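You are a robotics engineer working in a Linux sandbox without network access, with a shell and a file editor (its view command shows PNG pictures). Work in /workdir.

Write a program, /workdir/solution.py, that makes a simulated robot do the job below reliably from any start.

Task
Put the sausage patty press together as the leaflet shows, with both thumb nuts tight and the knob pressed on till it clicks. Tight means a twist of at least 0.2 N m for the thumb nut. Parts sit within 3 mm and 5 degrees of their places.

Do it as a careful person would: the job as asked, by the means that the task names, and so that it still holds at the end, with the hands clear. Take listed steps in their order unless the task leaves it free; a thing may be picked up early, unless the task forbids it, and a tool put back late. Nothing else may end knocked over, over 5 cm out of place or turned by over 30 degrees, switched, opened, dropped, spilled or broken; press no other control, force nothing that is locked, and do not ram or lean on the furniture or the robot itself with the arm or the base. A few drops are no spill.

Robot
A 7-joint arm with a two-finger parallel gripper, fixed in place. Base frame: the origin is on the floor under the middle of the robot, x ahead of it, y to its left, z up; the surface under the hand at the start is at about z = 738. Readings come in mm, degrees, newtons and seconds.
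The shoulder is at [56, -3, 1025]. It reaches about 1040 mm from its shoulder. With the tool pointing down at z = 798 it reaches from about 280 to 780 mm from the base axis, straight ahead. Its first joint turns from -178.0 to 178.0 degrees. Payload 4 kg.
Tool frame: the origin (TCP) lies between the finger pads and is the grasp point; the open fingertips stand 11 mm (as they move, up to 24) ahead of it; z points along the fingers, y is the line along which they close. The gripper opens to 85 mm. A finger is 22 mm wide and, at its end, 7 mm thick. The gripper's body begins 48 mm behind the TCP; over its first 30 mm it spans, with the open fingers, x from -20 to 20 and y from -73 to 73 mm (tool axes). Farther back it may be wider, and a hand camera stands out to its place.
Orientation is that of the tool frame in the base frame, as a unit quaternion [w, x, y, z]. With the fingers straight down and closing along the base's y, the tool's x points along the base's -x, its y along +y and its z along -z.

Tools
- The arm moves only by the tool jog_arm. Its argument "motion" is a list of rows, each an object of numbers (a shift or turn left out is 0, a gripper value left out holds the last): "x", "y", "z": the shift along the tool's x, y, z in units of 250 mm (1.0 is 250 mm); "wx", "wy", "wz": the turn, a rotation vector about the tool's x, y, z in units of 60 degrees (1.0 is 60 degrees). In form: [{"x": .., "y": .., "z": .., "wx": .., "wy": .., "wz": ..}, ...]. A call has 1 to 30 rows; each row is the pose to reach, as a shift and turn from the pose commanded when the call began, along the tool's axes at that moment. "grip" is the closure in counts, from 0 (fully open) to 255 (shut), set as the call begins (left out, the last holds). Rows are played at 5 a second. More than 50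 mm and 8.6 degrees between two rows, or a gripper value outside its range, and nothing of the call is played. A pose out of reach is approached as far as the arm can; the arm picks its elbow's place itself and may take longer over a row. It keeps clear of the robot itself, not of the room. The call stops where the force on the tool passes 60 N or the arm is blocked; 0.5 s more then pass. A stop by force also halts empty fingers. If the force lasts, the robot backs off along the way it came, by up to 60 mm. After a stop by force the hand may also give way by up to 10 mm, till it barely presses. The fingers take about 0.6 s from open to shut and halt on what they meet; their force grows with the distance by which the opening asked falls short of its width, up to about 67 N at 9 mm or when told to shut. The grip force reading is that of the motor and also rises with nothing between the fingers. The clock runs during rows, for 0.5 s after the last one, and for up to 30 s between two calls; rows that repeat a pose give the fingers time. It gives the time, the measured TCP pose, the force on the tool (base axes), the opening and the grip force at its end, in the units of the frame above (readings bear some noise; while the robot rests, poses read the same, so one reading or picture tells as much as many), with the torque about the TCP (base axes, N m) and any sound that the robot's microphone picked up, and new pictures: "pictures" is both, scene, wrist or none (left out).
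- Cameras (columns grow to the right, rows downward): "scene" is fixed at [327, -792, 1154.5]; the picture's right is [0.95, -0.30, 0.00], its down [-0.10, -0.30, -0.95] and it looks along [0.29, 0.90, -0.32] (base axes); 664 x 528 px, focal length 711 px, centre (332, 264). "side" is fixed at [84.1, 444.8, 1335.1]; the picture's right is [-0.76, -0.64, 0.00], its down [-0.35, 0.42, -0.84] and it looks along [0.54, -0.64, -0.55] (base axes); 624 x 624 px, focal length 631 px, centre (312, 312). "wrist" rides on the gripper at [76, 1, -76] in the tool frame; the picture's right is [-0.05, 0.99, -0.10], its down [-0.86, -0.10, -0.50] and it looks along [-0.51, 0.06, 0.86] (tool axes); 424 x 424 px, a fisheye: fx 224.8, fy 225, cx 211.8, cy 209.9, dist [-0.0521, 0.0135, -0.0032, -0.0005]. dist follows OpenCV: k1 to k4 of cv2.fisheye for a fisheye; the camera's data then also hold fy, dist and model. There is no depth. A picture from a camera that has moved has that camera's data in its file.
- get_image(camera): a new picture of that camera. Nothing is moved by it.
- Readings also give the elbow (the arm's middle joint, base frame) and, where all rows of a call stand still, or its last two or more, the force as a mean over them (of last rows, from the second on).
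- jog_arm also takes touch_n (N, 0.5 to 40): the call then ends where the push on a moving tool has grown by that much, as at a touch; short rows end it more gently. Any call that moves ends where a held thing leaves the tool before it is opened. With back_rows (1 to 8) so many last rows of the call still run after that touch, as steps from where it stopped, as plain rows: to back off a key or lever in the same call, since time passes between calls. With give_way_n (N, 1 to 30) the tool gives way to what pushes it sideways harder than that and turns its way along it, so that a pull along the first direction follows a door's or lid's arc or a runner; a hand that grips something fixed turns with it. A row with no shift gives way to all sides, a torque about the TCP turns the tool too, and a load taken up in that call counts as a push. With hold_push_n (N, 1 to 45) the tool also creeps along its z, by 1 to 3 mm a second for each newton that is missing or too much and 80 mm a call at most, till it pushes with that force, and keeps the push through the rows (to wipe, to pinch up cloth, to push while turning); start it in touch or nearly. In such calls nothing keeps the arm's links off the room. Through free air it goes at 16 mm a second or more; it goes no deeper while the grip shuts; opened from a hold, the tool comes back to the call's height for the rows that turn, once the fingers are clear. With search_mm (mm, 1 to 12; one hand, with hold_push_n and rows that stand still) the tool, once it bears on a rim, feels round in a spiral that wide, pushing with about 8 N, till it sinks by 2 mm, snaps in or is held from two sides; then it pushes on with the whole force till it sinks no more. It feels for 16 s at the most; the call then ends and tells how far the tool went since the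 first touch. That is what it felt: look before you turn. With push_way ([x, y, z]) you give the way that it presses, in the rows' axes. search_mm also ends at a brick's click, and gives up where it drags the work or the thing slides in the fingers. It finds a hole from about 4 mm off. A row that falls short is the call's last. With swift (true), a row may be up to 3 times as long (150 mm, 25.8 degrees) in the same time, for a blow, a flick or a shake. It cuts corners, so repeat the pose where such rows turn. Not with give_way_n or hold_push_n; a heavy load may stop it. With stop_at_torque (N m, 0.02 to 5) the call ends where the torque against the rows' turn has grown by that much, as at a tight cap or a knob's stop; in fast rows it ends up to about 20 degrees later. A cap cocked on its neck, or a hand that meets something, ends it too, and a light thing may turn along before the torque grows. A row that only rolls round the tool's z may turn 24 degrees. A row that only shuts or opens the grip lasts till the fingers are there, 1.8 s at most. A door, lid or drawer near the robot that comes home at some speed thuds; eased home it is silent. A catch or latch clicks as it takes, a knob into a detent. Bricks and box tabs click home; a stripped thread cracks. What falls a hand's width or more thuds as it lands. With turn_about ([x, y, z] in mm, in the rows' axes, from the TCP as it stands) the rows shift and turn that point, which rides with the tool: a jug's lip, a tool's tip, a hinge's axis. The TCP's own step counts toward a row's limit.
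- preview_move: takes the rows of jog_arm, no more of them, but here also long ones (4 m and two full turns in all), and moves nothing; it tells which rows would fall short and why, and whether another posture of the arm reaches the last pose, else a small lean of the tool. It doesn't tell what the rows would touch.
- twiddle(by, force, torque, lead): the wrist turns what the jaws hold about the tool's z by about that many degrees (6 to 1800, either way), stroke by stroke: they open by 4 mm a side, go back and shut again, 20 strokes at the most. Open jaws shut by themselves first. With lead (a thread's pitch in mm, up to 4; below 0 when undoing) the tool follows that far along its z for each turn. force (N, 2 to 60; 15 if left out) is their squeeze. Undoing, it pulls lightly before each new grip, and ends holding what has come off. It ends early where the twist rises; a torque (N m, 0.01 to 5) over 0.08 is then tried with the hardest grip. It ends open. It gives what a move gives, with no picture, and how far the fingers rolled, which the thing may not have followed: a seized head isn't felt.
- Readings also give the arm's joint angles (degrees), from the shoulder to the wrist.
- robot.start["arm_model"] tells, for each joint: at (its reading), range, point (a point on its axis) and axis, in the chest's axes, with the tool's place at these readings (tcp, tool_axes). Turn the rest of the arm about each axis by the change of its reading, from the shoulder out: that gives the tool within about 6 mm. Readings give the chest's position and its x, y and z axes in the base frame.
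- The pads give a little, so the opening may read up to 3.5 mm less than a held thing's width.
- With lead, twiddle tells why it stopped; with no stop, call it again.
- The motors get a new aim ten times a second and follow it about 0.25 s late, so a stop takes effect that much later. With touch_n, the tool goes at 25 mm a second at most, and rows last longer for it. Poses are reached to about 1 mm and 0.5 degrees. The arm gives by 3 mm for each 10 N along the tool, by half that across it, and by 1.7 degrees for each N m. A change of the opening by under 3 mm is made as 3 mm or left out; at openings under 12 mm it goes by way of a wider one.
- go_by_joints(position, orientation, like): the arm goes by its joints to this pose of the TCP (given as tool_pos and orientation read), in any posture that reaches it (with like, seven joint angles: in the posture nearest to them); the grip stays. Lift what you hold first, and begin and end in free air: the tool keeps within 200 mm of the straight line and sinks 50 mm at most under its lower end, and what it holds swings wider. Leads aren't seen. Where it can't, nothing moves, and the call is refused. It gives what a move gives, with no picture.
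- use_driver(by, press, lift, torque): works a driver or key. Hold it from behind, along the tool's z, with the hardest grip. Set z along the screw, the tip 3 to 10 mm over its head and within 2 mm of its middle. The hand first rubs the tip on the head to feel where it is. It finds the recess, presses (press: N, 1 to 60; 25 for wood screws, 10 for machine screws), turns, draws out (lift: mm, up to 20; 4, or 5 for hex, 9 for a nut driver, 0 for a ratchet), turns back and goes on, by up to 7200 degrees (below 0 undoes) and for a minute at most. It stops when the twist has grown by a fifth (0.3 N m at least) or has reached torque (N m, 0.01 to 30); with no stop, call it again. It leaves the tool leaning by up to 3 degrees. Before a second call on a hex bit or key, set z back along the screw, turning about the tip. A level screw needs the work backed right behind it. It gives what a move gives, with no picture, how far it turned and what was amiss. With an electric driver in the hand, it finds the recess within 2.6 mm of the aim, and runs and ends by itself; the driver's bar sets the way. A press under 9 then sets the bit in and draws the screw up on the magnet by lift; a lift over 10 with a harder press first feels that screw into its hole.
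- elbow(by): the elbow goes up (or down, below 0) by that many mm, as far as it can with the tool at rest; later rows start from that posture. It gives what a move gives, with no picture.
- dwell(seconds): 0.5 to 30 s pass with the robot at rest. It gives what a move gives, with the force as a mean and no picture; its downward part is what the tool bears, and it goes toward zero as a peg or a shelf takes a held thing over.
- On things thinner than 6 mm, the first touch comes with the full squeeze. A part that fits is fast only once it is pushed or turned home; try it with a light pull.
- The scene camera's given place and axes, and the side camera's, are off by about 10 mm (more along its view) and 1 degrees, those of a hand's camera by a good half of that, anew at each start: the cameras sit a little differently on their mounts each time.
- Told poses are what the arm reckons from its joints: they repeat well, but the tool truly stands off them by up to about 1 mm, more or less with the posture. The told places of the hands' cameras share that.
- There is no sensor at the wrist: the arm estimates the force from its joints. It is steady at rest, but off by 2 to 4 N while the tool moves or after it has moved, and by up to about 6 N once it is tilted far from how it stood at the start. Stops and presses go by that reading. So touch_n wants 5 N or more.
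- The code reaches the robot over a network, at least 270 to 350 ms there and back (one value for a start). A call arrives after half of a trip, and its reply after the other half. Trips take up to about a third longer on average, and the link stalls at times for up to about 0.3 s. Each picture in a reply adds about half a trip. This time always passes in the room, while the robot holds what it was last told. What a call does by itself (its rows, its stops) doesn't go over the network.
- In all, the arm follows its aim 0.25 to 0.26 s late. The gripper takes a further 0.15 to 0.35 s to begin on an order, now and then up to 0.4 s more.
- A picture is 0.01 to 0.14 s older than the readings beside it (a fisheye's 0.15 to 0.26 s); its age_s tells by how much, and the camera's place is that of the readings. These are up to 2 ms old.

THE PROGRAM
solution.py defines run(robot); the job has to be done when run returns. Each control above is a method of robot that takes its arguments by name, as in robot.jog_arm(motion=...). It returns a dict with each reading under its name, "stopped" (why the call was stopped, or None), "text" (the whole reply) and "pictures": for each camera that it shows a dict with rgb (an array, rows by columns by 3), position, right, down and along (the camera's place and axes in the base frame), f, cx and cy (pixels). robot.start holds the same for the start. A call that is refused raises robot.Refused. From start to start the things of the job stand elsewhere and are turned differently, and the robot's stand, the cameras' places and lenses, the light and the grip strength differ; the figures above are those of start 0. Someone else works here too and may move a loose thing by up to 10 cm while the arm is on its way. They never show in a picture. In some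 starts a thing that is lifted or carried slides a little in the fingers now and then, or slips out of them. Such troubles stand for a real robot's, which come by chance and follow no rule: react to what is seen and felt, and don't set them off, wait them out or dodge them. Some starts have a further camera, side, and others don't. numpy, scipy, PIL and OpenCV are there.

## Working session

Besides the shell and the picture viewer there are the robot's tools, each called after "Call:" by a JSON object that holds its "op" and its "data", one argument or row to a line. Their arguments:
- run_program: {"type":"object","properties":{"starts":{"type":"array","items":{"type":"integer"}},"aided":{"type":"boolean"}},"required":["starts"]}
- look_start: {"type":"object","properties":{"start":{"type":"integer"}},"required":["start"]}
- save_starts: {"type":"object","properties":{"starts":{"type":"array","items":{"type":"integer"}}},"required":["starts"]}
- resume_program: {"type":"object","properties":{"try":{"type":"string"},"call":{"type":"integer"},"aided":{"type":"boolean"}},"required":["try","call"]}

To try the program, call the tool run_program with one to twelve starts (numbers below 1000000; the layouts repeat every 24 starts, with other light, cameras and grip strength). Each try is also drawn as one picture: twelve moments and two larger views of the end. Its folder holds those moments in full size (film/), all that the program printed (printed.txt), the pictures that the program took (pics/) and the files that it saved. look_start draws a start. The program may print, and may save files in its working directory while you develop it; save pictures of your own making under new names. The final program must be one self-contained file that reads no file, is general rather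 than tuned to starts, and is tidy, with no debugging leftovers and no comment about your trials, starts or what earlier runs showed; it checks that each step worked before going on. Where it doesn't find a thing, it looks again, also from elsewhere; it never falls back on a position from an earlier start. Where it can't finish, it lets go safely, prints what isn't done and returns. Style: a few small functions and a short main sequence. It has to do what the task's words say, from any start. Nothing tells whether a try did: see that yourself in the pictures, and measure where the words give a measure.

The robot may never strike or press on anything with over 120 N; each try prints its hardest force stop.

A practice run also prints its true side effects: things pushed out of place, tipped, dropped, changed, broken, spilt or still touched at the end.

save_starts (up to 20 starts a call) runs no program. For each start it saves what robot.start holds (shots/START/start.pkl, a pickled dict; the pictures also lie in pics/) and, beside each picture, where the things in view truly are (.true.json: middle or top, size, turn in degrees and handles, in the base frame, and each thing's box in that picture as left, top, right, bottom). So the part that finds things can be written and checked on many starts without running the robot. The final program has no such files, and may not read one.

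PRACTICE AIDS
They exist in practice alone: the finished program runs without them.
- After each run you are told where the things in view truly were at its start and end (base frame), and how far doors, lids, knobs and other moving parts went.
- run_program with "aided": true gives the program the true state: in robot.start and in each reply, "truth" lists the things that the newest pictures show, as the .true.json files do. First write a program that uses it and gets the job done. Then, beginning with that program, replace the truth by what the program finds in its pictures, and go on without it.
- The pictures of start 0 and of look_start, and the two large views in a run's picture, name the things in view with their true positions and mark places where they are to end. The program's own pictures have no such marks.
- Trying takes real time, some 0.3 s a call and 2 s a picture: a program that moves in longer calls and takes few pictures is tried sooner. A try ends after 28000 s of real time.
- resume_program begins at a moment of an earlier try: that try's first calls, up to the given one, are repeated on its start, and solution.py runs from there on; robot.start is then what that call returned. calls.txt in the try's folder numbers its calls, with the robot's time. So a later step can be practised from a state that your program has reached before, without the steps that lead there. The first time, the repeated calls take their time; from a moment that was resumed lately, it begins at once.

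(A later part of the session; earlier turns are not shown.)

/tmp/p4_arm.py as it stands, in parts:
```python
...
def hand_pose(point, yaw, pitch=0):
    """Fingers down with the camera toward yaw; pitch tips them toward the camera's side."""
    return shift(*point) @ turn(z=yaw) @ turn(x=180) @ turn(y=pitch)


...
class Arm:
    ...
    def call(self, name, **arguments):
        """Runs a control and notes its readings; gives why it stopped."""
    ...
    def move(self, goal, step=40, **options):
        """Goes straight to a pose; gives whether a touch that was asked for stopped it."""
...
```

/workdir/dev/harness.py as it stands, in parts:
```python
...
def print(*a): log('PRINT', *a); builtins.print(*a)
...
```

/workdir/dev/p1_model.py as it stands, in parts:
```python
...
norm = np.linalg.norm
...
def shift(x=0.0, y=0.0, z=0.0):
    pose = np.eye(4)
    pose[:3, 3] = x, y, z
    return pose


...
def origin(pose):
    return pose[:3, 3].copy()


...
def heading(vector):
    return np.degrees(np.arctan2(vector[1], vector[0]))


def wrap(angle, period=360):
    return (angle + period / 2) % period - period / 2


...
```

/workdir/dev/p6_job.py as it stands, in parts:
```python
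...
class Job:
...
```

```bash
cd /workdir/dev && ls && cat build.sh && cat exp_nut.py
```

```text
a.png
build.sh
cal.pkl
cal0.pkl
ds.py
e.py
e1.py
exp_flip.py
exp_nut.py
grips.pkl
harness.py
lg.sh
lib0.py
m_scene0.png
m_scene1.png
m_side0.png
m_side1.png
m_wrist0.png
m_wrist1.png
mont.py
o1.txt
o2.txt
p1_model.py
p2_vision.py
p3_find.py
p4_arm.py
p5_plan.py
p6_job.py
rep.py
s_.py
t1.py
t10.py
t11.py
t12.py
t13.py
t14.py
t15.py
t16.py
t17.py
t18.py
t19.py
t2.py
t20.py
t21.py
t22.py
t23.py
t24.py
t25.py
t26.py
t27.py
t28.py
t29.py
t3.py
t30.py
t31.py
t32.py
t33.py
t34.py
t35.py
t4.py
t5.py
t6.py
t7.py
t8.py
t9.py
tab.py
tab2.py
#!/bin/bash
# build.sh [extra files appended, e.g. harness.py]
cd /workdir/dev; cat p[0-9]_*.py "$@" > ../solution.py; python3 -c "exec(open('../solution.py').read())" && wc -l ../solution.py

def run(robot):
    job = Job(robot); arm = job.arm; arm.call("dwell", seconds=0.5); arm.aim = arm.pose
    def nut():
        T = robot.get_image(camera="wrist")["truth"]
        n = min((t for t in T if t["name"] == "thumb nut"), key=lambda t: norm(origin(arm.pose) - t["centre"]))
        return "nut %d z%.1f/base %d" % (n["yaw"], n["centre"][2], [t["yaw"] for t in T if t["name"] == "press base"][0])
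    def tz(n=8):
        r = [arm.reply["wrist_torque"][2]]
        for _ in range(n):
            arm.call("dwell", seconds=0.5); r.append(arm.reply["wrist_torque"][2])
        return "%.2f+-%.2f" % (np.mean(r), np.std(r))
    yaw = lambda: round(heading(arm.pose[:, 0]), 1)
    home = arm.aim
    print(nut(), yaw())
    def tw(**k):
        arm.grip(42); arm.move(home, step=5)
        print(k, arm.call("twiddle", force=15, **k), arm.reply.get('fingers rolled'), nut(), arm.reply['clock'])
    home = arm.aim
    def F():
        arm.call("dwell", seconds=0.5); return np.round(arm.reply['mean force'], 1).tolist(), np.round(origin(arm.pose - home), 1).tolist(), arm.reply['wrist_torque']
    def raw(*rows, **k):
        arm.call("jog_arm", motion=[dict(y=y / 250, z=z / 250, wz=a / 60) for y, z, a in rows], **k)
    def drag():
        for dz in (5, 5):
            raw((0, dz / 2, 0), (0, dz, 0)); print('down', *F())
            for dy in (6, -12, 6):
                raw(*[(dy * k / 6, 0, 0) for k in range(1, 7)]); print('  drag', dy, *F())
    print(tz(2)); raw((0, 0, 0), grip=110); print(tz(2)); raw((0, 0, 0), grip=129); print(tz(2))
    raw((0, 0, 0), grip=255); print(*F(), nut()); drag(); raw((0, -5, 0), (0, -10, 0)); print(*F()); raw((0, -3, 0)); print('lift', *F()); raw((0, 3, 0))
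    print(arm.call("twiddle", by=1800, force=15, lead=1.25, torque=0.06), nut())
    arm.grip(42); arm.move(shift(z=-2) @ home); raw((0, 0, 0), grip=255); drag()
    for i in range(10):
        raw((0, 0, 1), (0, 0, 2)); print(tz(14), nut(), F()[0])
    raw((0, -5, 0), (0, -10, 0)); raw((0, 0, 0), grip=129); print(tz(1))
```

```bash
cd /workdir/dev && cat p6_job.py
```

```text
# ---------------------------------------------------------------- the job

SNUG, TIGHT, LAST_TURN, THREAD_PITCH = 0.06, 0.22, 16, 1.25
UPRIGHT_REACH = 695
SPIRAL = [moved(turn(z=42.5 + 137.5 * k), (0.9 * k ** 0.5, 0, 0)) for k in range(10)]


class Job:
    def __init__(self, robot):
        self.arm, self.scene = Arm(robot), Scene()
        self.held = self.in_hand = None
        self.sweep_lines = cycle((540, 590, 490))

    # ---- moving about

    def lifted(self, tool):
        """The pose straight above this one at which the hand and its load pass over everything."""
        points = hand_corners(self.arm.opening)
        if self.held:
            points = np.vstack([points, moved(self.in_hand, self.scene.scale * self.held.shape.points)])
        tops = [part.hull(self.scene)[:, 2].max() for part in self.scene.others(self.held)]
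        rise = max(tops + [self.scene.table + STUD_TOP]) + 18 - moved(tool, points)[:, 2].min()
        return within_reach(shift(z=max(rise, 0)) @ tool)

    def rise(self):
        self.arm.move(self.lifted(self.arm.aim), step=25)

    def hover(self, tool):
        """Goes over a pose; if the arm falls short, it tries once more from a fresh posture."""
        try:
            self.arm.move(self.lifted(tool), step=30 if self.held else 45)
        except OutOfReach:
            self.arm.unfold()
            self.arm.move(self.lifted(tool), step=30)

    def release(self):
        if self.held:
            self.held.pose = self.arm.pose @ self.in_hand
        self.arm.grip(self.arm.opening + FINGER_PLAY - 3)
        self.held = None
        self.rise()

    # ---- looking

    def look_from(self, tools):
        views = []
        for tool in tools:
            self.hover(tool)
            views.append(self.arm.look())
        return views

    def sweep(self):
        """Pictures of the whole table, each time from another line across it."""
        x = next(self.sweep_lines)
        return self.look_from(within_reach(hand_pose((x, y, 1010), 0, 22)) for y in range(-320, 481, 200))

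    def look_round(self, target, height):
        stations = ((-110, 15), (0, 0), (110, 0), (0, 28))
        tools = [viewpoint(self.scene, target, roll, pitch, height) for roll, pitch in stations]
        return self.look_from(tool for tool in tools if strain(tool) <= min(map(strain, tools)) + 20)

    def survey(self):
        """Finds the base, calibrates the camera on it and finds the other parts."""
        self.arm.unfold()
        self.arm.grip(85)
        scene = self.scene = Scene()
        base, views = scene.base, self.sweep()
        for base.pose, _ in likely_poses(scene, views, base, (600, 50, scene.table), 600)[:1]:
            scene.calibrate(best_views(scene, views, base), [base], (10, 8, 5, 3, 2))
            views += self.look_round(origin(base.pose), 165)
            scene.calibrate(views, [base], (14, 10, 6, 3, 2, 1.5))
        if base.pose is None or scene.support(views, base)[0] < 0.55:
            raise Trouble("the base was not found")
        identify(scene, views, scene.parts[1:])
        scene.calibrate(views, scene.others(), (8, 6, 4, 3, 2, 1.5))
        points = np.vstack([SHOULDER] + [part.hull(scene) for part in scene.others()])
        scene.free = ConvexHull(points[:, :2]).equations
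        for part in scene.parts:
            if part.pose is None:
                part.pose = base.pose
                self.search(part)

    def look_closer(self, part, views, radius):
        """Goes to the three best sightings round the part's last place; gives whether it was found at one of them."""
        scene, last, visited = self.scene, part.middle(self.scene), []
        found = stray_sightings(scene, views, part, last, radius)
        for _, spot, _ in sorted(found, key=lambda seen: norm(seen[1] - last) / 600 - seen[0]):
            if len(visited) < 3 and all(norm(spot - other) > 40 for other in visited):
                visited.append(spot)
                close = self.look_round(spot, 120)
                poses = [pose for rating, _, pose in stray_sightings(scene, close, part, spot, 40)
                         if rating > part.shape.convincing]
                if poses:
                    likeliest(scene, close, part, poses)
                    return True
        return False

    def search(self, part):
        """Finds a part that is not where it was, however it lies: first near there, then on the whole table."""
        if not self.held:
            self.arm.grip(85)
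        views = self.look_from(viewpoint(self.scene, part.middle(self.scene), roll, 15, 220) for roll in (-60, 60))
        if not (self.look_closer(part, views, 150) or self.look_closer(part, views + self.sweep(), 450)):
            raise Trouble(f"the {part.name} is nowhere to be seen")

    def search_base(self):
        """Finds the base anew. Its ends look alike, so it is taken to have turned by the lesser angle."""
        base, last = self.scene.base, self.scene.base.pose
        self.search(base)
        if base.pose[:3, 0] @ last[:3, 0] < 0:
            base.pose = base.pose @ turn(z=180)
        self.scene.restack()

    def follow_base(self, view):
        """Updates the place of the base and of what sits on it."""
        if settle(self.scene, [view], self.scene.base, 6) < BORNE_OUT:
            self.rise()
            self.search_base()
            raise Trouble("the base was not where it had been")
        self.scene.restack()

    def follow_held(self, view):
        """Updates how the held part sits in the fingers."""
        scene, part = self.scene, self.held
        if abs(view.opening - scene.scale * part.width) > 5:
            raise Trouble(f"the {part.name} is not between the fingers")
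        part.pose = expected = view.tool @ self.in_hand
        drops = np.outer(np.arange(0, 12, 0.5), (0, 0, -1))
        votes = scene.support([view], part, drops) + 0.1 * (drops[:, 2] == 0)
        if settle(scene, [view], part, 6, (0,)) < votes.max() + 0.03:
            part.pose = shift(*drops[votes.argmax()]) @ expected
        self.in_hand = inverse(view.tool) @ part.pose
        if votes[0] < DOUBTFUL or norm(origin(part.pose - expected)) > 2.7:
            raise Trouble(f"the {part.name} has slid in the fingers")

    # ---- handling

    def pick(self, part):
        scene, arm, shunned = self.scene, self.arm, []
        width = scene.scale * part.width
        for _ in range(5):
            hold = inverse(part.pose) @ plan_pick(scene, part, shunned)
            arm.grip(85)
            self.hover(part.pose @ hold)
            if settle(scene, [arm.look()], part, 6) < BORNE_OUT:
                self.search(part)
                continue
            tool = part.pose @ hold
            arm.grip(width + FINGER_PLAY)
            if not arm.move(tool, step=6, touch_n=8):
                arm.grip(0)
                if abs(arm.opening - width) < 4:
                    view = arm.look()
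                    likeliest(scene, [view], part, part.either_way_up(scene))
                    self.held, self.in_hand = part, inverse(view.tool) @ part.pose
                    self.rise()
                    return self.follow_held(arm.look())
                arm.grip(width + FINGER_PLAY)
            shunned.append(tool)
            self.rise()
        raise Trouble(f"the {part.name} could not be gripped")

    def set_down(self):
        """Puts the held part on a free spot of the table."""
        self.held.pose = self.arm.pose @ self.in_hand
        tool = plan_set_down(self.scene, self.held, self.in_hand)
        self.hover(tool)
        if not self.arm.move(shift(z=10) @ tool, step=6, touch_n=8):
            self.arm.move(shift(z=-10) @ tool, step=2, touch_n=7)
        self.release()

    def insert(self):
        """Lowers the held part to its seat, if this grip allows it. If it meets a rim, it is tried a little aside."""
        scene, arm, part = self.scene, self.arm, self.held
        room = Room(scene, part, arm.opening + FINGER_PLAY)

        def tool(yaw, x=0, y=0, z=0):
            return shift(x, y, z) @ scene.seat(part) @ turn(z=yaw) @ inverse(self.in_hand)

        def check():
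            view = arm.look()
            self.follow_held(view)
            self.follow_base(view)

        yaw = min(yaws(part), key=lambda angle: room.cost(tool(angle)))
        if not part.upright() or room.cost(tool(yaw)) > 90 or abs(tool(yaw)[2, 1]) > 0.03:
            return
        self.hover(tool(yaw))
        check()
        for x, y, _ in SPIRAL:
            arm.move(tool(yaw, z=part.entry + 8), step=12)
            check()
            arm.move(tool(yaw, x, y, part.entry + 4), step=4)
            arm.move(tool(yaw, x, y, -6), step=2.5, touch_n=7)
            if (arm.pose @ self.in_hand - scene.seat(part))[2, 3] < min(0.45 * part.entry, 6.5):
                self.release()
                part.pose = scene.seat(part)
                if settle(scene, [arm.look()], part, 3) < DOUBTFUL:
                    raise Trouble(f"the {part.name} is not seen on its seat")
                part.pose = scene.seat(part)
                return
            arm.move(shift(z=5) @ arm.aim, step=5)
        raise Trouble(f"the {part.name} does not go onto its seat")

    def let_go(self):
        """Frees the hand; what it still holds is put down on the table."""
        if self.held:
            self.rise()
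            self.arm.grip(0)
            if self.arm.opening > 5:
                return self.set_down()
        self.release()

    # ---- the steps

    def draw_nearer(self):
        """Slides the base by its far post toward the robot, if the upright hand would not reach that post."""
        scene, arm = self.scene, self.arm
        posts = moved(scene.base.pose, scene.scale * np.array([(-POST_X, 0, 60), (POST_X, 0, 60)]))
        distance, post = max(zip(norm((posts - SHOULDER)[:, :2], axis=1), posts), key=lambda pair: pair[0])
        if distance < UPRIGHT_REACH + 5:
            return
        tool = within_reach(hand_pose(post, bearing(post)))
        pull = shift(*moved(turn(z=bearing(post)), (UPRIGHT_REACH - distance, 0, 0)))
        arm.grip(40)
        self.hover(tool)
        self.follow_base(arm.look())
        if arm.move(tool, step=6, touch_n=8):
            raise Trouble("the hand did not get down to the post")
        arm.grip(0)
        arm.move(pull @ tool, step=3, touch_n=30)
        self.release()
        self.search_base()

    def put_on(self, part):
        """Brings a part to its seat. One that slips, or cannot go on as it is held, is sought and taken anew."""
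        scene = self.scene
        for attempt in range(14):
            try:
                if attempt:
                    self.let_go()
                    self.search(part)
                if not scene.seated(part):
                    self.pick(part)
                    self.insert()
                if not self.held:
                    return scene.stack.append(part)
            except Trouble as trouble:
                print(f"Trying again: {trouble}.")
        raise Trouble(f"the {part.name} could not be put on")

    def straddle(self, tool):
        self.arm.grip(42)
        if self.arm.move(tool, step=5, touch_n=8):
            raise Trouble("the hand did not get down to the nut")

    def screw(self, tool, angle, torque):
        """Turns the nut at this pose of the tool by up to that angle; gives whether it met that torque."""
        self.straddle(tool)
        stopped = self.arm.call("twiddle", by=angle, force=15, torque=torque, lead=THREAD_PITCH)
        if self.arm.opening < 20:
            raise Trouble("the nut is not between the fingers")
        return "twist" in stopped

    def last_stroke(self, tool):
        """Turns the snug nut on, pressing the base to the table; gives whether the nut then holds the full torque."""
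        arm = self.arm
        self.straddle(shift(z=-2) @ tool)
        arm.grip(0)
        arm.play([arm.aim] * 7 + [arm.aim @ turn(z=k + 1) for k in range(LAST_TURN)], hold_push_n=20)
        tool = with_origin(tool, origin(arm.pose) + (0, 0, 1.5))
        self.release()
        return self.screw(tool, 12, TIGHT)

    def base_swing(self, nut):
        """Finds how far the base has swung round this nut."""
        scene, before = self.scene, self.scene.base.pose
        self.rise()
        settle(scene, [self.arm.look()], scene.base, 8, range(-180, 180, 2), nut)
        return abs(twist(inverse(before) @ scene.base.pose)[5])

    def tighten(self, nut):
        """Runs a nut down and turns it tight: till it holds the torque, or takes the whole press round with it."""
        scene = self.scene
        hold = inverse(nut.pose) @ shift(z=-4.5) @ Room(scene, nut, 45).best(grasps(scene, nut, 0))
        self.hover(nut.pose @ hold)
        self.follow_base(self.arm.look())
        if not any(self.screw(nut.pose @ hold, 720, SNUG) for _ in range(6)):
            raise Trouble(f"the {nut.name} does not run down")
        holds, swing = self.last_stroke(nut.pose @ hold), self.base_swing(nut)
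        if not holds and swing < 5:
            raise Trouble(f"the {nut.name} did not come tight")
        nut.seat = (*nut.seat[:2], BAR_TOP)
        scene.restack()

    def press(self, knob):
        """Pushes on the knob with the shut fingertips, harder and harder, till it clicks."""
        scene, arm = self.scene, self.arm

        def tool():
            top = moved(knob.pose, (0, 0, scene.scale * KNOB.height + tip_length(0) + 5))
            return within_reach(hand_pose(top, bearing(top)))

        arm.grip(0)
        self.hover(tool())
        self.follow_base(arm.look())
        arm.move(tool(), step=5)
        arm.move(shift(z=-12) @ tool(), step=2.5, touch_n=7)
        for force in (20, 30, 38, 45, 45):
            arm.play([arm.aim] * 8, hold_push_n=force)
            if arm.clicked:
                break
        self.rise()
        if not arm.clicked:
            raise Trouble("the knob did not click")

    def inspect(self):
        """Checks in new pictures that the parts still sit at their places, but for the two inside the ring."""
        scene = self.scene
        self.arm.grip(85)
        views = self.look_round(scene.base.middle(scene), 220)
        settle(scene, views, scene.base, 6)
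        for part in scene.stack:
            hidden = part.shape in (DISC, PLUNGER)
            if not hidden and (settle(scene, views, part, 3) < BORNE_OUT or not scene.seated(part)):
                raise Trouble(f"the {part.name} is not seen at its place")

    def persist(self, step, *parts):
        """Runs a step, and twice more if need be."""
        for _ in range(2):
            try:
                return step(*parts)
            except Trouble as trouble:
                print(f"Trying again: {trouble}.")
                self.let_go()
        step(*parts)

    def withdraw(self):
        try:
            self.let_go()
            self.arm.move(within_reach(shift(z=60) @ self.arm.aim))
        except Trouble as trouble:
            print(f"The hand is not clear: {trouble}.")


def run(robot):
    job = Job(robot)
    try:
        job.persist(job.survey)
        job.persist(job.draw_nearer)
        for part in job.scene.parts[1:]:
            job.put_on(part)
            if part.shape is NUT:
                job.persist(job.tighten, part)
            if part.shape is KNOB:
                job.persist(job.press, part)
        job.persist(job.inspect)
        print("The press is put together: both nuts are tight and the knob has clicked.")
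    except Trouble as trouble:
        loose = [part.name for part in job.scene.parts[1:] if part not in job.scene.stack]
        print(f"Not done: {trouble}. Parts not on the press: {', '.join(loose) or 'none'}.")
    job.withdraw()
```

```bash
cd /workdir/dev && cat p4_arm.py p5_plan.py
```

```text
# ---------------------------------------------------------------- the arm

SHOULDER = np.array([60, 0, 1025])
UPPER_ARM, FOREARM, WRIST_TO_TCP, REACH = 421, 314, 309.5, 720


class Trouble(Exception):
    """A step did not go as it should."""


class OutOfReach(Trouble):
    """The arm fell short of a pose."""


def hand_pose(point, yaw, pitch=0):
    """Fingers down with the camera toward yaw; pitch tips them toward the camera's side."""
    return shift(*point) @ turn(z=yaw) @ turn(x=180) @ turn(y=pitch)


def bearing(point):
    return heading(point - SHOULDER)


def wrist(pose):
    return moved(pose, (0, 0, -WRIST_TO_TCP)) - SHOULDER


def wrist_angles(pose):
    """The sizes of the last three joint angles, with the elbow up."""
    span = norm(wrist(pose))
    bend = np.arccos(np.clip((span ** 2 + FOREARM ** 2 - UPPER_ARM ** 2) / (2 * span * FOREARM), -1, 1))
    forearm = turn(z=heading(wrist(pose))) @ turn(y=90 + np.degrees(bend - np.arcsin(wrist(pose)[2] / span)))
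    local = inverse(forearm) @ pose
    return np.abs([heading(local[:2, 2]), np.degrees(np.arccos(np.clip(local[2, 2], -1, 1))), heading(local[2, :2])])


def strain(pose):
    """How far a pose lies beyond the arm's easy range; 0 within it."""
    swivel, bend, roll = wrist_angles(pose)
    span = norm(wrist(pose))
    return np.maximum([span - REACH, 300 - span, swivel - 100, 12 - bend, bend - 110, roll - 140], 0).sum()


def within_reach(pose):
    """The pose, leaning outward about the fingertips as far as the arm needs."""
    tips = shift(*moved(pose, (0, 0, 20))) @ turn(z=bearing(origin(pose)))
    for lean in range(60):
        leaning = tips @ turn(y=-lean) @ inverse(tips) @ pose
        if norm(wrist(leaning)) <= REACH:
            break
    return leaning


def attitude(pose, roll=0):
    """Place, lean and yaw; the yaw is counted so that no way between two poses passes the wrist's stop."""
    axis = np.cross((0, 0, -1), pose[:3, 2])
    lean = axis * np.degrees(np.arctan2(norm(axis), -pose[2, 2])) / (norm(axis) + 1e-12)
    ahead = bearing(origin(pose)) + roll
    return np.r_[origin(pose), lean[:2], ahead + wrap(heading((turn(*-lean) @ pose)[:, 0]) - ahead)]


class Arm:
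    def __init__(self, robot):
        self.robot, self.clicked = robot, False
        self.reply = self.pose = self.aim = self.opening = None

    def call(self, name, **arguments):
        """Runs a control and notes its readings; gives why it stopped."""
        try:
            self.reply = getattr(self.robot, name)(**arguments)
        except self.robot.Refused as refusal:
            raise Trouble(f"{name} was refused ({refusal})") from refusal
        self.pose = shift(*self.reply["tool_pos"])
        self.pose[:3, :3] = Rotation.from_quat(np.roll(self.reply["orientation"], -1)).as_matrix()
        self.opening = self.reply["finger_gap"]
        self.clicked |= any(sound in str(self.reply.get("heard")) for sound in ("snap", "click"))
        if name not in ("jog_arm", "dwell"):
            self.aim = self.pose
        return self.reply["stopped"] or ""

    def unfold(self):
        """Takes a posture with the elbow up and the wrist in the middle of its range."""
        orientation = np.roll(Rotation.from_matrix(hand_pose((0, 0, 0), 0, 10)[:3, :3]).as_quat(), 1)
        self.call("go_by_joints", position=[490, 80, 1040], orientation=orientation.tolist(),
                  like=[10, 20, 0, 90, 0, 60, -10])

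    def play(self, poses, **options):
        rows = [twist(inverse(self.aim) @ pose) / (250, 250, 250, 60, 60, 60) for pose in poses]
        motion = [dict(zip(("x", "y", "z", "wx", "wy", "wz"), row.tolist())) for row in rows]
        stopped = self.call("jog_arm", motion=motion, **options)
        miss = twist(inverse(poses[-1]) @ self.pose)
        self.aim = self.pose if stopped or norm(miss) > 3 else poses[-1] @ from_twist(0.3 * miss)
        return stopped

    def path(self, goal, step):
        start = attitude(self.aim, self.reply["joint angles"][6])
        way = attitude(goal) - start
        count = int(max(norm(way[:3]) / step, norm(way[3:]) / 7)) + 1
        return [shift(x, y, z) @ turn(u, v) @ hand_pose((0, 0, 0), yaw)
                for x, y, z, u, v, yaw in np.linspace(start, start + way, count + 1)[1:]]

    def move(self, goal, step=40, **options):
        """Goes straight to a pose; gives whether a touch that was asked for stopped it."""
        for _ in range(4):
            stopped = self.play(self.path(goal, step)[:30], **options)
            if "left the tool" in stopped or stopped and not options:
                raise Trouble(stopped.split(";")[0].split(": ")[-1])
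            if stopped or norm(twist(inverse(goal) @ self.pose)) < 4:
                return bool(stopped)
        raise OutOfReach("a pose was out of reach")

    def grip(self, opening):
        self.play([self.aim], grip=int(np.clip(round(3 * (85 - opening)), 0, 255)))

    def look(self):
        self.call("dwell", seconds=0.5)
        return View(self.robot.get_image(camera="wrist")["pictures"]["wrist"], self.pose, self.opening)


# ---------------------------------------------------------------- planning

PITCHES = (0, 8, 15, 22, 30, 45, 58, -20, -33, -45)
FINGER_PLAY = 16


def yaws(part):
    return range(0, 360, 15 if part.shape.round else 180)


def grasps(scene, part, pitch):
    """Poses of the tool, at this pitch, whose fingers close level across the part."""
    low = moved(part.pose, (0, 0, scene.scale * part.grip)) - (0, 0, 9)
    low[2] = max(low[2], part.hull(scene)[:, 2].min() + 1.5)
    corner = 11 if pitch >= 0 else -11
    leaning = shift(x=pitch / 5 - corner) @ turn(y=pitch) @ shift(x=corner, z=-tip_length(scene.scale * part.width))
    axis = part.pose[:3, 2 if part.shape.round else 0]
    headings = yaws(part) if abs(axis[2]) > 0.98 else (heading(axis), heading(-axis))
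    return [hand_pose(low, yaw) @ leaning for yaw in headings]


def most_upright(scene, part, in_hand, clearance=5):
    """The smallest tilt at which a part that is held so can be set down, with the hand clear of the table."""
    for tilt in (sign * tilt for tilt in part.shape.tilts for sign in (1, -1)):
        tool = resting_tool(scene, part, in_hand, tilt)
        if tool[2, 2] < -0.45 and moved(tool, hand_corners(0)[4:])[:, 2].min() > clearance:
            break
    return tilt


def resting_tool(scene, part, in_hand, tilt):
    """The tool's pose when the part that it holds rests at the origin with this tilt."""
    tool = hand_pose((0, 0, 0), 0, heading((-in_hand[2, 2], in_hand[0, 2])) - tilt)
    return shift(*origin(resting(scene, part, tilt)) - origin(tool @ in_hand)) @ tool


class Room:
    """Rates poses of the hand by the room that it has among the other parts.

    Only the table between the robot and the parts is known to be free; beyond it, things may rise steeply.
    """

    def __init__(self, scene, part, opening):
        self.scene, self.opening = scene, opening
        self.obstacles = cKDTree(np.vstack([other.hull(scene) for other in scene.others(part)]))

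    def outside(self, points):
        return (points[..., :2] @ self.scene.free[:, :2].T + self.scene.free[:, 2]).max(-1)

    def cost(self, tool):
        near = self.obstacles.data[self.obstacles.query_ball_point(moved(tool, (0, 0, -100)), 180)]
        local = moved(inverse(tool), near)
        gap = np.minimum(hand_distance(local, self.opening), wrist_distance(local)).min(initial=25)
        corners = moved(tool, hand_corners(self.opening))
        beyond = np.maximum(self.outside(corners) - 0.5 * (corners[:, 2] - self.scene.table), 0)
        awkward = 30 * (strain(tool) + strain(within_reach(shift(z=170) @ tool))) + wrist_angles(tool)[2] / 15
        return 25 - gap + 12 * max(6 - gap, 0) + 0.7 * beyond.max() + awkward

    def best(self, tools):
        return min(tools, key=self.cost)


def plan_pick(scene, part, shunned):
    """The tool's pose for taking a part: so that it can go on the press if it is upright, else be turned up."""
    width = scene.scale * part.width
    room, options = Room(scene, part, width + FINGER_PLAY), []
    for pitch in PITCHES:
        tools = grasps(scene, part, pitch)
        hold = inverse(part.pose) @ tools[0]
        placing = min(60, *(room.cost(scene.seat(part) @ turn(z=yaw) @ hold) for yaw in yaws(part)))
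        for tool in tools:
            if len(tools) == 2:
                tool = within_reach(tool)
                tool = shift(z=abs(tool[2, 1]) * (width / 2 + 7)) @ tool
            if not part.upright():
                placing = 3 * abs(most_upright(scene, part, inverse(tool) @ part.pose))
            tried = sum(40 * (tool[:3, 1] @ other[:3, 1]) ** 8 for other in shunned)
            options.append((room.cost(tool) + placing + 0.8 * abs(pitch) + 600 * abs(tool[2, 1]) + tried, tool))
    return min(options, key=lambda option: option[0])[1]


def plan_set_down(scene, part, in_hand):
    """The tool's pose for putting the held part, as upright as it can, on a free spot where it is easy to take."""
    room, here = Room(scene, part, scene.scale * part.width + FINGER_PLAY), origin(part.pose)
    tilt = most_upright(scene, part, in_hand, clearance=0)
    level = resting_tool(scene, part, in_hand, tilt)
    part.pose = level @ in_hand
    hull, taken = part.hull(scene)[::5], cKDTree(room.obstacles.data[:, :2])
    next_grasps = [tool for pitch in ((-33, 58) if tilt else (0,)) for tool in grasps(scene, part, pitch)[:2]
                   if most_upright(scene, part, inverse(tool) @ part.pose) == 0] or [level]

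    def cost(place):
        placed = moved(place, hull)
        crowded = 3 * max(60 - taken.query(placed[:, :2])[0].min(), 0) + 4 * max(room.outside(placed).max() + 10, 0)
        far = 0.4 * abs(norm((origin(place) - SHOULDER)[:2]) - 520) + 0.05 * norm(origin(place) - here)
        return crowded + far + room.cost(place @ level) + min(room.cost(place @ tool) for tool in next_grasps)

    spots = level_grid(origin(scene.base.pose), 390, scene.table, 30).reshape(-1, 3)
    return min((shift(*spot) @ turn(z=bearing(spot) + roll) for spot in spots[room.outside(spots) < 0]
                for roll in ((-100, -70, 70, 100) if tilt else range(-90, 91, 45))), key=cost) @ level


def viewpoint(scene, target, roll, pitch, height):
    """A pose of the tool, at this height over the free table, from which the camera looks toward the target."""
    target = np.r_[target[:2], scene.table]
    for line in scene.free:
        target[:2] -= line[:2] * max(line @ (*target[:2], 1) - 20, 0)
    tool = hand_pose((0, 0, scene.table + height), bearing(target) + roll, pitch)
    eye, ray = moved(tool, CAMERA), tool[:3, :3] @ (-0.36, 0, 1)
    return within_reach(shift(*(target - eye - ray * (target[2] - eye[2]) / ray[2])) @ tool)
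```

```bash
cd /workdir/dev && ./build.sh exp_nut.py && sed -n 150,170p ../runs/036_start1050/calls.txt | cut -c1-200
```

```text
1178 ../solution.py
150 273.6 s jog_arm
151 274.9 s dwell
152 275.3 s get_image
153 277.2 s jog_arm
154 280.2 s jog_arm
155 333.1 s twiddle
156 334.2 s jog_arm
157 340.2 s jog_arm
158 390.1 s twiddle
159 391.1 s jog_arm
160 397.2 s jog_arm
161 443.3 s twiddle
162 444.4 s jog_arm
163 449.2 s jog_arm
164 450.8 s jog_arm
165 456.3 s jog_arm
166 458.1 s jog_arm
167 459.6 s jog_arm
168 460.6 s jog_arm
169 461.8 s jog_arm
170 464.8 s jog_arm
```

Call:
{"op": "resume_program", "data": {
  "try": "runs/036_start1050",
  "call": 157,
  "aided": true
}}

```text
start 1050: the program ran to its end; ended at 711 s after 228 calls; force stops 0; side effects: the hand isn't clear of press bridge; picture: runs/039_start1050/film.png
truly, at the start (base frame, mm): press base middle [603.0, 271.0, 800.0], turned -104.0 degrees; grooved disc middle [659.0, 400.0, 754.0], turned 120.0 degrees; patty ring middle [490.0, 365.0, 765.0], turned 179.0 degrees; plunger middle [723.0, 541.0, 800.0], turned -4.0 degrees; cross bar middle [715.0, 191.0, 755.0], turned -77.0 degrees; thumb nut middle [591.0, 405.0, 756.0], turned -5.0 degrees; thumb nut middle [504.0, 90.0, 756.0], turned -171.0 degrees; press knob middle [470.0, 189.0, 765.0], turned 47.0 degrees; sausage patty middle [586.0, 10.0, 759.0], turned -172.0 degrees; biscuit bottom middle [564.0, -61.0, 759.0], turned 163.0 degrees; sausage patty middle [660.0, -13.0, 759.0], turned -102.0 degrees; small sheet pan middle [649.0, -48.0, 752.0], turned -107.0 degrees; biscuit bottom middle [638.0, -84.0, 759.0], turned -127.0 degrees
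truly, at the end (base frame, mm): press base middle [601.0, 273.0, 800.0], turned -102.0 degrees; grooved disc middle [601.0, 274.0, 772.0], turned 107.0 degrees; patty ring middle [601.0, 273.0, 783.0], turned -103.0 degrees; plunger middle [602.0, 273.0, 830.0], turned -47.0 degrees; cross bar middle [601.0, 273.0, 832.0], turned -103.0 degrees; thumb nut middle [591.0, 405.0, 756.0], turned -5.0 degrees; thumb nut middle [589.0, 216.0, 848.0], turned -92.0 degrees; press knob middle [470.0, 189.0, 765.0], turned 47.0 degrees; sausage patty middle [586.0, 10.0, 759.0], turned -172.0 degrees; sausage patty middle [660.0, -13.0, 759.0], turned -102.0 degrees; small sheet pan middle [649.0, -48.0, 752.0], turned -107.0 degrees; biscuit bottom middle [564.0, -61.0, 759.0], turned 163.0 degrees; leaflet middle [895.0, 253.0, 873.0], turned -86.0 degrees; sausage patty middle [734.0, -36.0, 759.0], turned -32.0 degrees; biscuit bottom middle [638.0, -84.0, 759.0], turned -127.0 degrees; biscuit bottom middle [712.0, -106.0, 759.0], turned -57.0 degrees
nut 133 z851.0/base -103 30.0
0.02+-0.00
0.01+-0.00
0.02+-0.00
[1.2, 0.4, 1.6] [0.4, -0.5, 0.3] [-0.23, -0.25, 0.04] nut 133 z851.0/base -103
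down [-1.2, -0.5, 9.2] [0.4, -0.5, 0.3] [-0.27, -0.19, 0.04]
  drag 6 [-2.9, 3.1, 7.8] [2.2, -1.8, 0.0] [-0.25, -0.33, 0.02]
  drag -12 [1.9, -4.0, 7.6] [-0.8, 2.2, 0.1] [-0.2, -0.39, -0.09]
  drag 6 [-1.9, 1.4, 7.6] [-0.3, 2.0, 0.0] [-0.4, -0.51, -0.04]
down [-3.5, -0.0, 15.4] [-0.3, 2.0, 0.0] [-0.17, -0.22, -0.05]
  drag 6 [-2.0, 4.2, 14.8] [3.1, -0.9, 0.0] [-0.29, -0.06, 0.08]
  drag -12 [2.3, -4.4, 14.6] [0.4, 2.5, 0.0] [0.12, -0.12, 0.02]
  drag 6 [-2.2, 1.0, 15.0] [0.5, 2.5, 0.0] [0.07, -0.19, 0.02]
[0.9, 2.7, 0.6] [0.0, 1.7, 0.1] [0.2, -0.53, 0.01]
lift [0.2, 1.7, -6.7] [0.5, -0.7, 0.2] [0.11, -0.55, 0.11]
 nut -66 z848.0/base -103
down [-2.6, -0.4, 8.1] [-0.2, -0.3, -2.0] [-0.38, -0.4, 0.01]
  drag 6 [-3.7, 4.5, 7.1] [2.0, -1.2, -1.9] [-0.56, -0.43, 0.02]
  drag -12 [1.7, -4.9, 6.6] [-0.6, 2.1, -1.7] [0.04, -0.31, -0.04]
  drag 6 [-1.1, 0.9, 6.6] [-0.6, 2.1, -1.7] [-0.05, -0.39, -0.05]
down [-3.5, -0.2, 14.4] [-0.6, 2.1, -1.7] [-0.09, -0.25, -0.04]
  drag 6 [-3.3, 4.9, 13.5] [2.2, 0.2, -1.8] [-0.31, -0.28, -0.06]
  drag -12 [2.6, -4.2, 12.7] [1.1, 2.2, -1.8] [-0.1, -0.24, -0.08]
  drag 6 [-1.8, 1.7, 12.7] [1.1, 2.2, -1.8] [-0.2, -0.44, -0.06]
-0.08+-0.01 nut -68 z848.0/base -102 [-0.2, 1.4, 13.8]
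-0.14+-0.01 nut -71 z848.0/base -102 [-1.3, 2.4, 14.5]
-0.22+-0.01 nut -74 z848.0/base -102 [-2.4, 2.5, 15.3]
-0.12+-0.02 nut -76 z848.0/base -102 [-2.4, 1.7, 15.2]
-0.16+-0.02 nut -78 z848.0/base -102 [-3.0, 0.8, 15.7]
-0.09+-0.01 nut -81 z848.0/base -102 [-1.6, 0.2, 14.8]
-0.05+-0.00 nut -84 z848.0/base -102 [-3.0, 0.7, 15.3]
-0.05+-0.01 nut -86 z848.0/base -102 [-1.1, 1.4, 15.6]
-0.02+-0.01 nut -89 z848.0/base -102 [-1.8, 1.7, 15.3]
0.07+-0.01 nut -92 z848.0/base -102 [-0.8, 2.0, 14.7]
-0.17+-0.00
```

```bash
cd /workdir/dev && tail -8 ../runs/039_start1050/calls.txt && python3 t32.py 036 | head -30; cat t32.py; cat > exp_nut.py <<'EOF'

def run(robot):
    job = Job(robot); arm = job.arm; arm.call("dwell", seconds=0.5); arm.aim = arm.pose
    def nut():
        T = robot.get_image(camera="wrist")["truth"]
        n = min((t for t in T if t["name"] == "thumb nut"), key=lambda t: norm(origin(arm.pose) - t["centre"]))
        b = [t["yaw"] for t in T if t["name"] == "press base"][0]
        return "rel %d base %d" % (wrap(n["yaw"] - b), b)
    def tz(n=4):
        r = []
        for _ in range(n):
            arm.call("dwell", seconds=0.5); r.append(arm.reply["wrist_torque"][2])
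        return "%.2f+-%.2f F%.0f yaw%.2f z%.1f" % (np.mean(r), np.std(r), arm.reply['mean force'][2], heading(arm.pose[:, 0]), arm.pose[2, 3])
    def raw(*rows, **k):
        arm.call("jog_arm", motion=[dict(y=y / 250, z=z / 250, wz=a / 60) for y, z, a in rows], **k)
    home = hand_pose(origin(arm.pose), 77)
    print('held', tz(), nut()); raw((0, 0, 0), grip=110); print('open', tz())
    for dz, a in ((10, 0), (10, 0), (0, 6), (0, 6), (10, 8), (10, 8), (16, 8), (16, 8)):
        arm.aim = arm.pose; arm.move(shift(z=12) @ home, step=5); arm.move(home, step=5)
        raw((0, 0, 0), grip=255); raw((0, dz / 2, 0), (0, dz, 0))
        if a: raw(*[(0, 0, k + 1) for k in range(a)])
        print(dz, a, 'held', tz(), end=' | '); raw((0, 0, 0), grip=110); print('open', tz(2), nut())
EOF
./build.sh exp_nut.py
```

```text
378 702.3 s dwell
379 703.6 s dwell
380 705.0 s dwell
381 705.3 s get_image
382 706.8 s dwell
383 708.1 s jog_arm
384 709.5 s jog_arm
385 710.8 s dwell
036_start1031 [0.0, -10.1, 0.1, -4.5]
036_start1032 [0.1, -17.3, -0.1, -13.1]
036_start1042 [0.0, 0.0, 0.2, -0.2]
036_start1043 [-0.0, -15.4, -0.2, -12.6]
036_start1044 [0.0, 0.0, -0.1, 0.0]
036_start1045 [0.4, -13.0, -0.0, -3.0]
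036_start1046 [0.1, -0.2, 0.1, 0.1]
036_start1047 [-0.6, -0.1, 0.0, -0.2]
036_start1048 [0.0, -0.3, 0.1, 0.1]
036_start1049 [0.1, -0.5, 0.2, -0.1]
036_start1050 [0.2, -15.7, 0.1, -13.1]
036_start1051 [-0.3, -0.2, 0.0, -0.2]
from ds import *
for d in sorted(glob.glob('../runs/*')):
    r=d.split('/')[-1]
    if r[:3] not in sys.argv[1:]: continue
    S=shot(r); y=[(s['tag'],heading(s['state'][3][0][:,0])) for s in S if s['state'][3][0] is not None and s['tag']!='survey']
    k=[i for i,(t,_) in enumerate(y) if t=='tighten']+[len(y)-1]
    print(r,[round(float(wrap(y[b][1]-y[a][1])),1) for a,b in zip(k,k[1:])])
1165 ../solution.py
```

Call:
{"op": "resume_program", "data": {
  "try": "runs/039_start1050",
  "call": 382,
  "aided": true
}}

```text
start 1050: the program ran to its end; ended at 875 s after 119 calls; force stops 0; side effects: the hand isn't clear of press bridge; picture: runs/040_start1050/film.png
truly, at the start (base frame, mm): press base middle [603.0, 271.0, 800.0], turned -104.0 degrees; grooved disc middle [659.0, 400.0, 754.0], turned 120.0 degrees; patty ring middle [490.0, 365.0, 765.0], turned 179.0 degrees; plunger middle [723.0, 541.0, 800.0], turned -4.0 degrees; cross bar middle [715.0, 191.0, 755.0], turned -77.0 degrees; thumb nut middle [591.0, 405.0, 756.0], turned -5.0 degrees; thumb nut middle [504.0, 90.0, 756.0], turned -171.0 degrees; press knob middle [470.0, 189.0, 765.0], turned 47.0 degrees; sausage patty middle [586.0, 10.0, 759.0], turned -172.0 degrees; biscuit bottom middle [564.0, -61.0, 759.0], turned 163.0 degrees; sausage patty middle [660.0, -13.0, 759.0], turned -102.0 degrees; small sheet pan middle [649.0, -48.0, 752.0], turned -107.0 degrees; biscuit bottom middle [638.0, -84.0, 759.0], turned -127.0 degrees
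truly, at the end (base frame, mm): press base middle [603.0, 275.0, 800.0], turned -102.0 degrees; patty ring middle [603.0, 275.0, 783.0], turned -103.0 degrees; plunger middle [603.0, 275.0, 830.0], turned -46.0 degrees; cross bar middle [602.0, 275.0, 832.0], turned -102.0 degrees; thumb nut middle [591.0, 405.0, 756.0], turned -5.0 degrees; thumb nut middle [591.0, 218.0, 848.0], turned -135.0 degrees; press knob middle [470.0, 189.0, 765.0], turned 47.0 degrees; sausage patty middle [586.0, 10.0, 759.0], turned -172.0 degrees; sausage patty middle [660.0, -13.0, 759.0], turned -102.0 degrees; small sheet pan middle [649.0, -48.0, 752.0], turned -107.0 degrees; leaflet middle [895.0, 253.0, 873.0], turned -86.0 degrees; biscuit bottom middle [564.0, -61.0, 759.0], turned 163.0 degrees; sausage patty middle [734.0, -36.0, 759.0], turned -32.0 degrees; biscuit bottom middle [638.0, -84.0, 759.0], turned -127.0 degrees; biscuit bottom middle [712.0, -106.0, 759.0], turned -57.0 degrees
held 0.08+-0.00 F15 yaw10.10 z865.6 rel 10 base -102
open 0.03+-0.00 F-0 yaw9.99 z865.6
10 0 held 0.14+-0.00 F16 yaw76.93 z865.7 | open 0.05+-0.00 F-1 yaw76.93 z865.7 rel 10 base -102
10 0 held -0.06+-0.01 F17 yaw76.93 z865.1 | open -0.11+-0.00 F-0 yaw76.93 z865.1 rel 10 base -102
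0 6 held 0.02+-0.01 F1 yaw71.04 z865.3 | open -0.03+-0.00 F1 yaw71.04 z865.3 rel 4 base -102
0 6 held 0.08+-0.01 F1 yaw70.88 z865.4 | open 0.07+-0.00 F0 yaw70.88 z865.7 rel -2 base -102
10 8 held 0.25+-0.01 F17 yaw69.06 z865.5 | open 0.15+-0.00 F0 yaw69.06 z865.5 rel -10 base -102
10 8 held 0.17+-0.00 F16 yaw69.22 z866.0 | open 0.14+-0.01 F1 yaw69.22 z866.0 rel -18 base -102
16 8 held -0.04+-0.02 F26 yaw68.91 z866.4 | open -0.04+-0.01 F-1 yaw68.90 z866.4 rel -26 base -102
16 8 held 0.00+-0.01 F26 yaw68.65 z865.3 | open -0.11+-0.01 F1 yaw68.81 z865.1 rel -33 base -102
```

```bash
cd /workdir/dev && tail -2 ../runs/040_start1050/calls.txt && python3 - <<'EOF'
s=open('exp_nut.py').read()
a=s.index("    home = hand_pose")
s=s[:a]+'''    home = hand_pose(origin(arm.pose), 77)
    arm.aim = arm.pose; arm.move(home, step=5)
    print(arm.call("twiddle", by=720, force=15, lead=1.25, torque=0.06), nut())
    for dz, a in ((0, 0), (0, 2), (0, 2), (0, 2), (0, 4), (0, 4), (10, 0), (10, 4), (10, 4), (10, 8), (18, 0), (18, 4), (18, 4), (18, 8), (26, 6), (26, 6)):
        arm.aim = arm.pose; arm.move(shift(z=5) @ home, step=5); arm.move(home, step=5)
        raw((0, 0, 0), grip=255)
        if dz: raw((0, dz / 2, 0), (0, dz, 0))
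        if a: raw(*[(0, 0, k + 1) for k in range(a)])
        print(dz, a, 'held', tz(), end=' | '); raw((0, 0, 0), grip=110); print('open', tz(1), nut())
'''
open('exp_nut.py','w').write(s)
EOF
./build.sh exp_nut.py
```

```text
500 874.5 s dwell
501 874.8 s get_image
1167 ../solution.py
```

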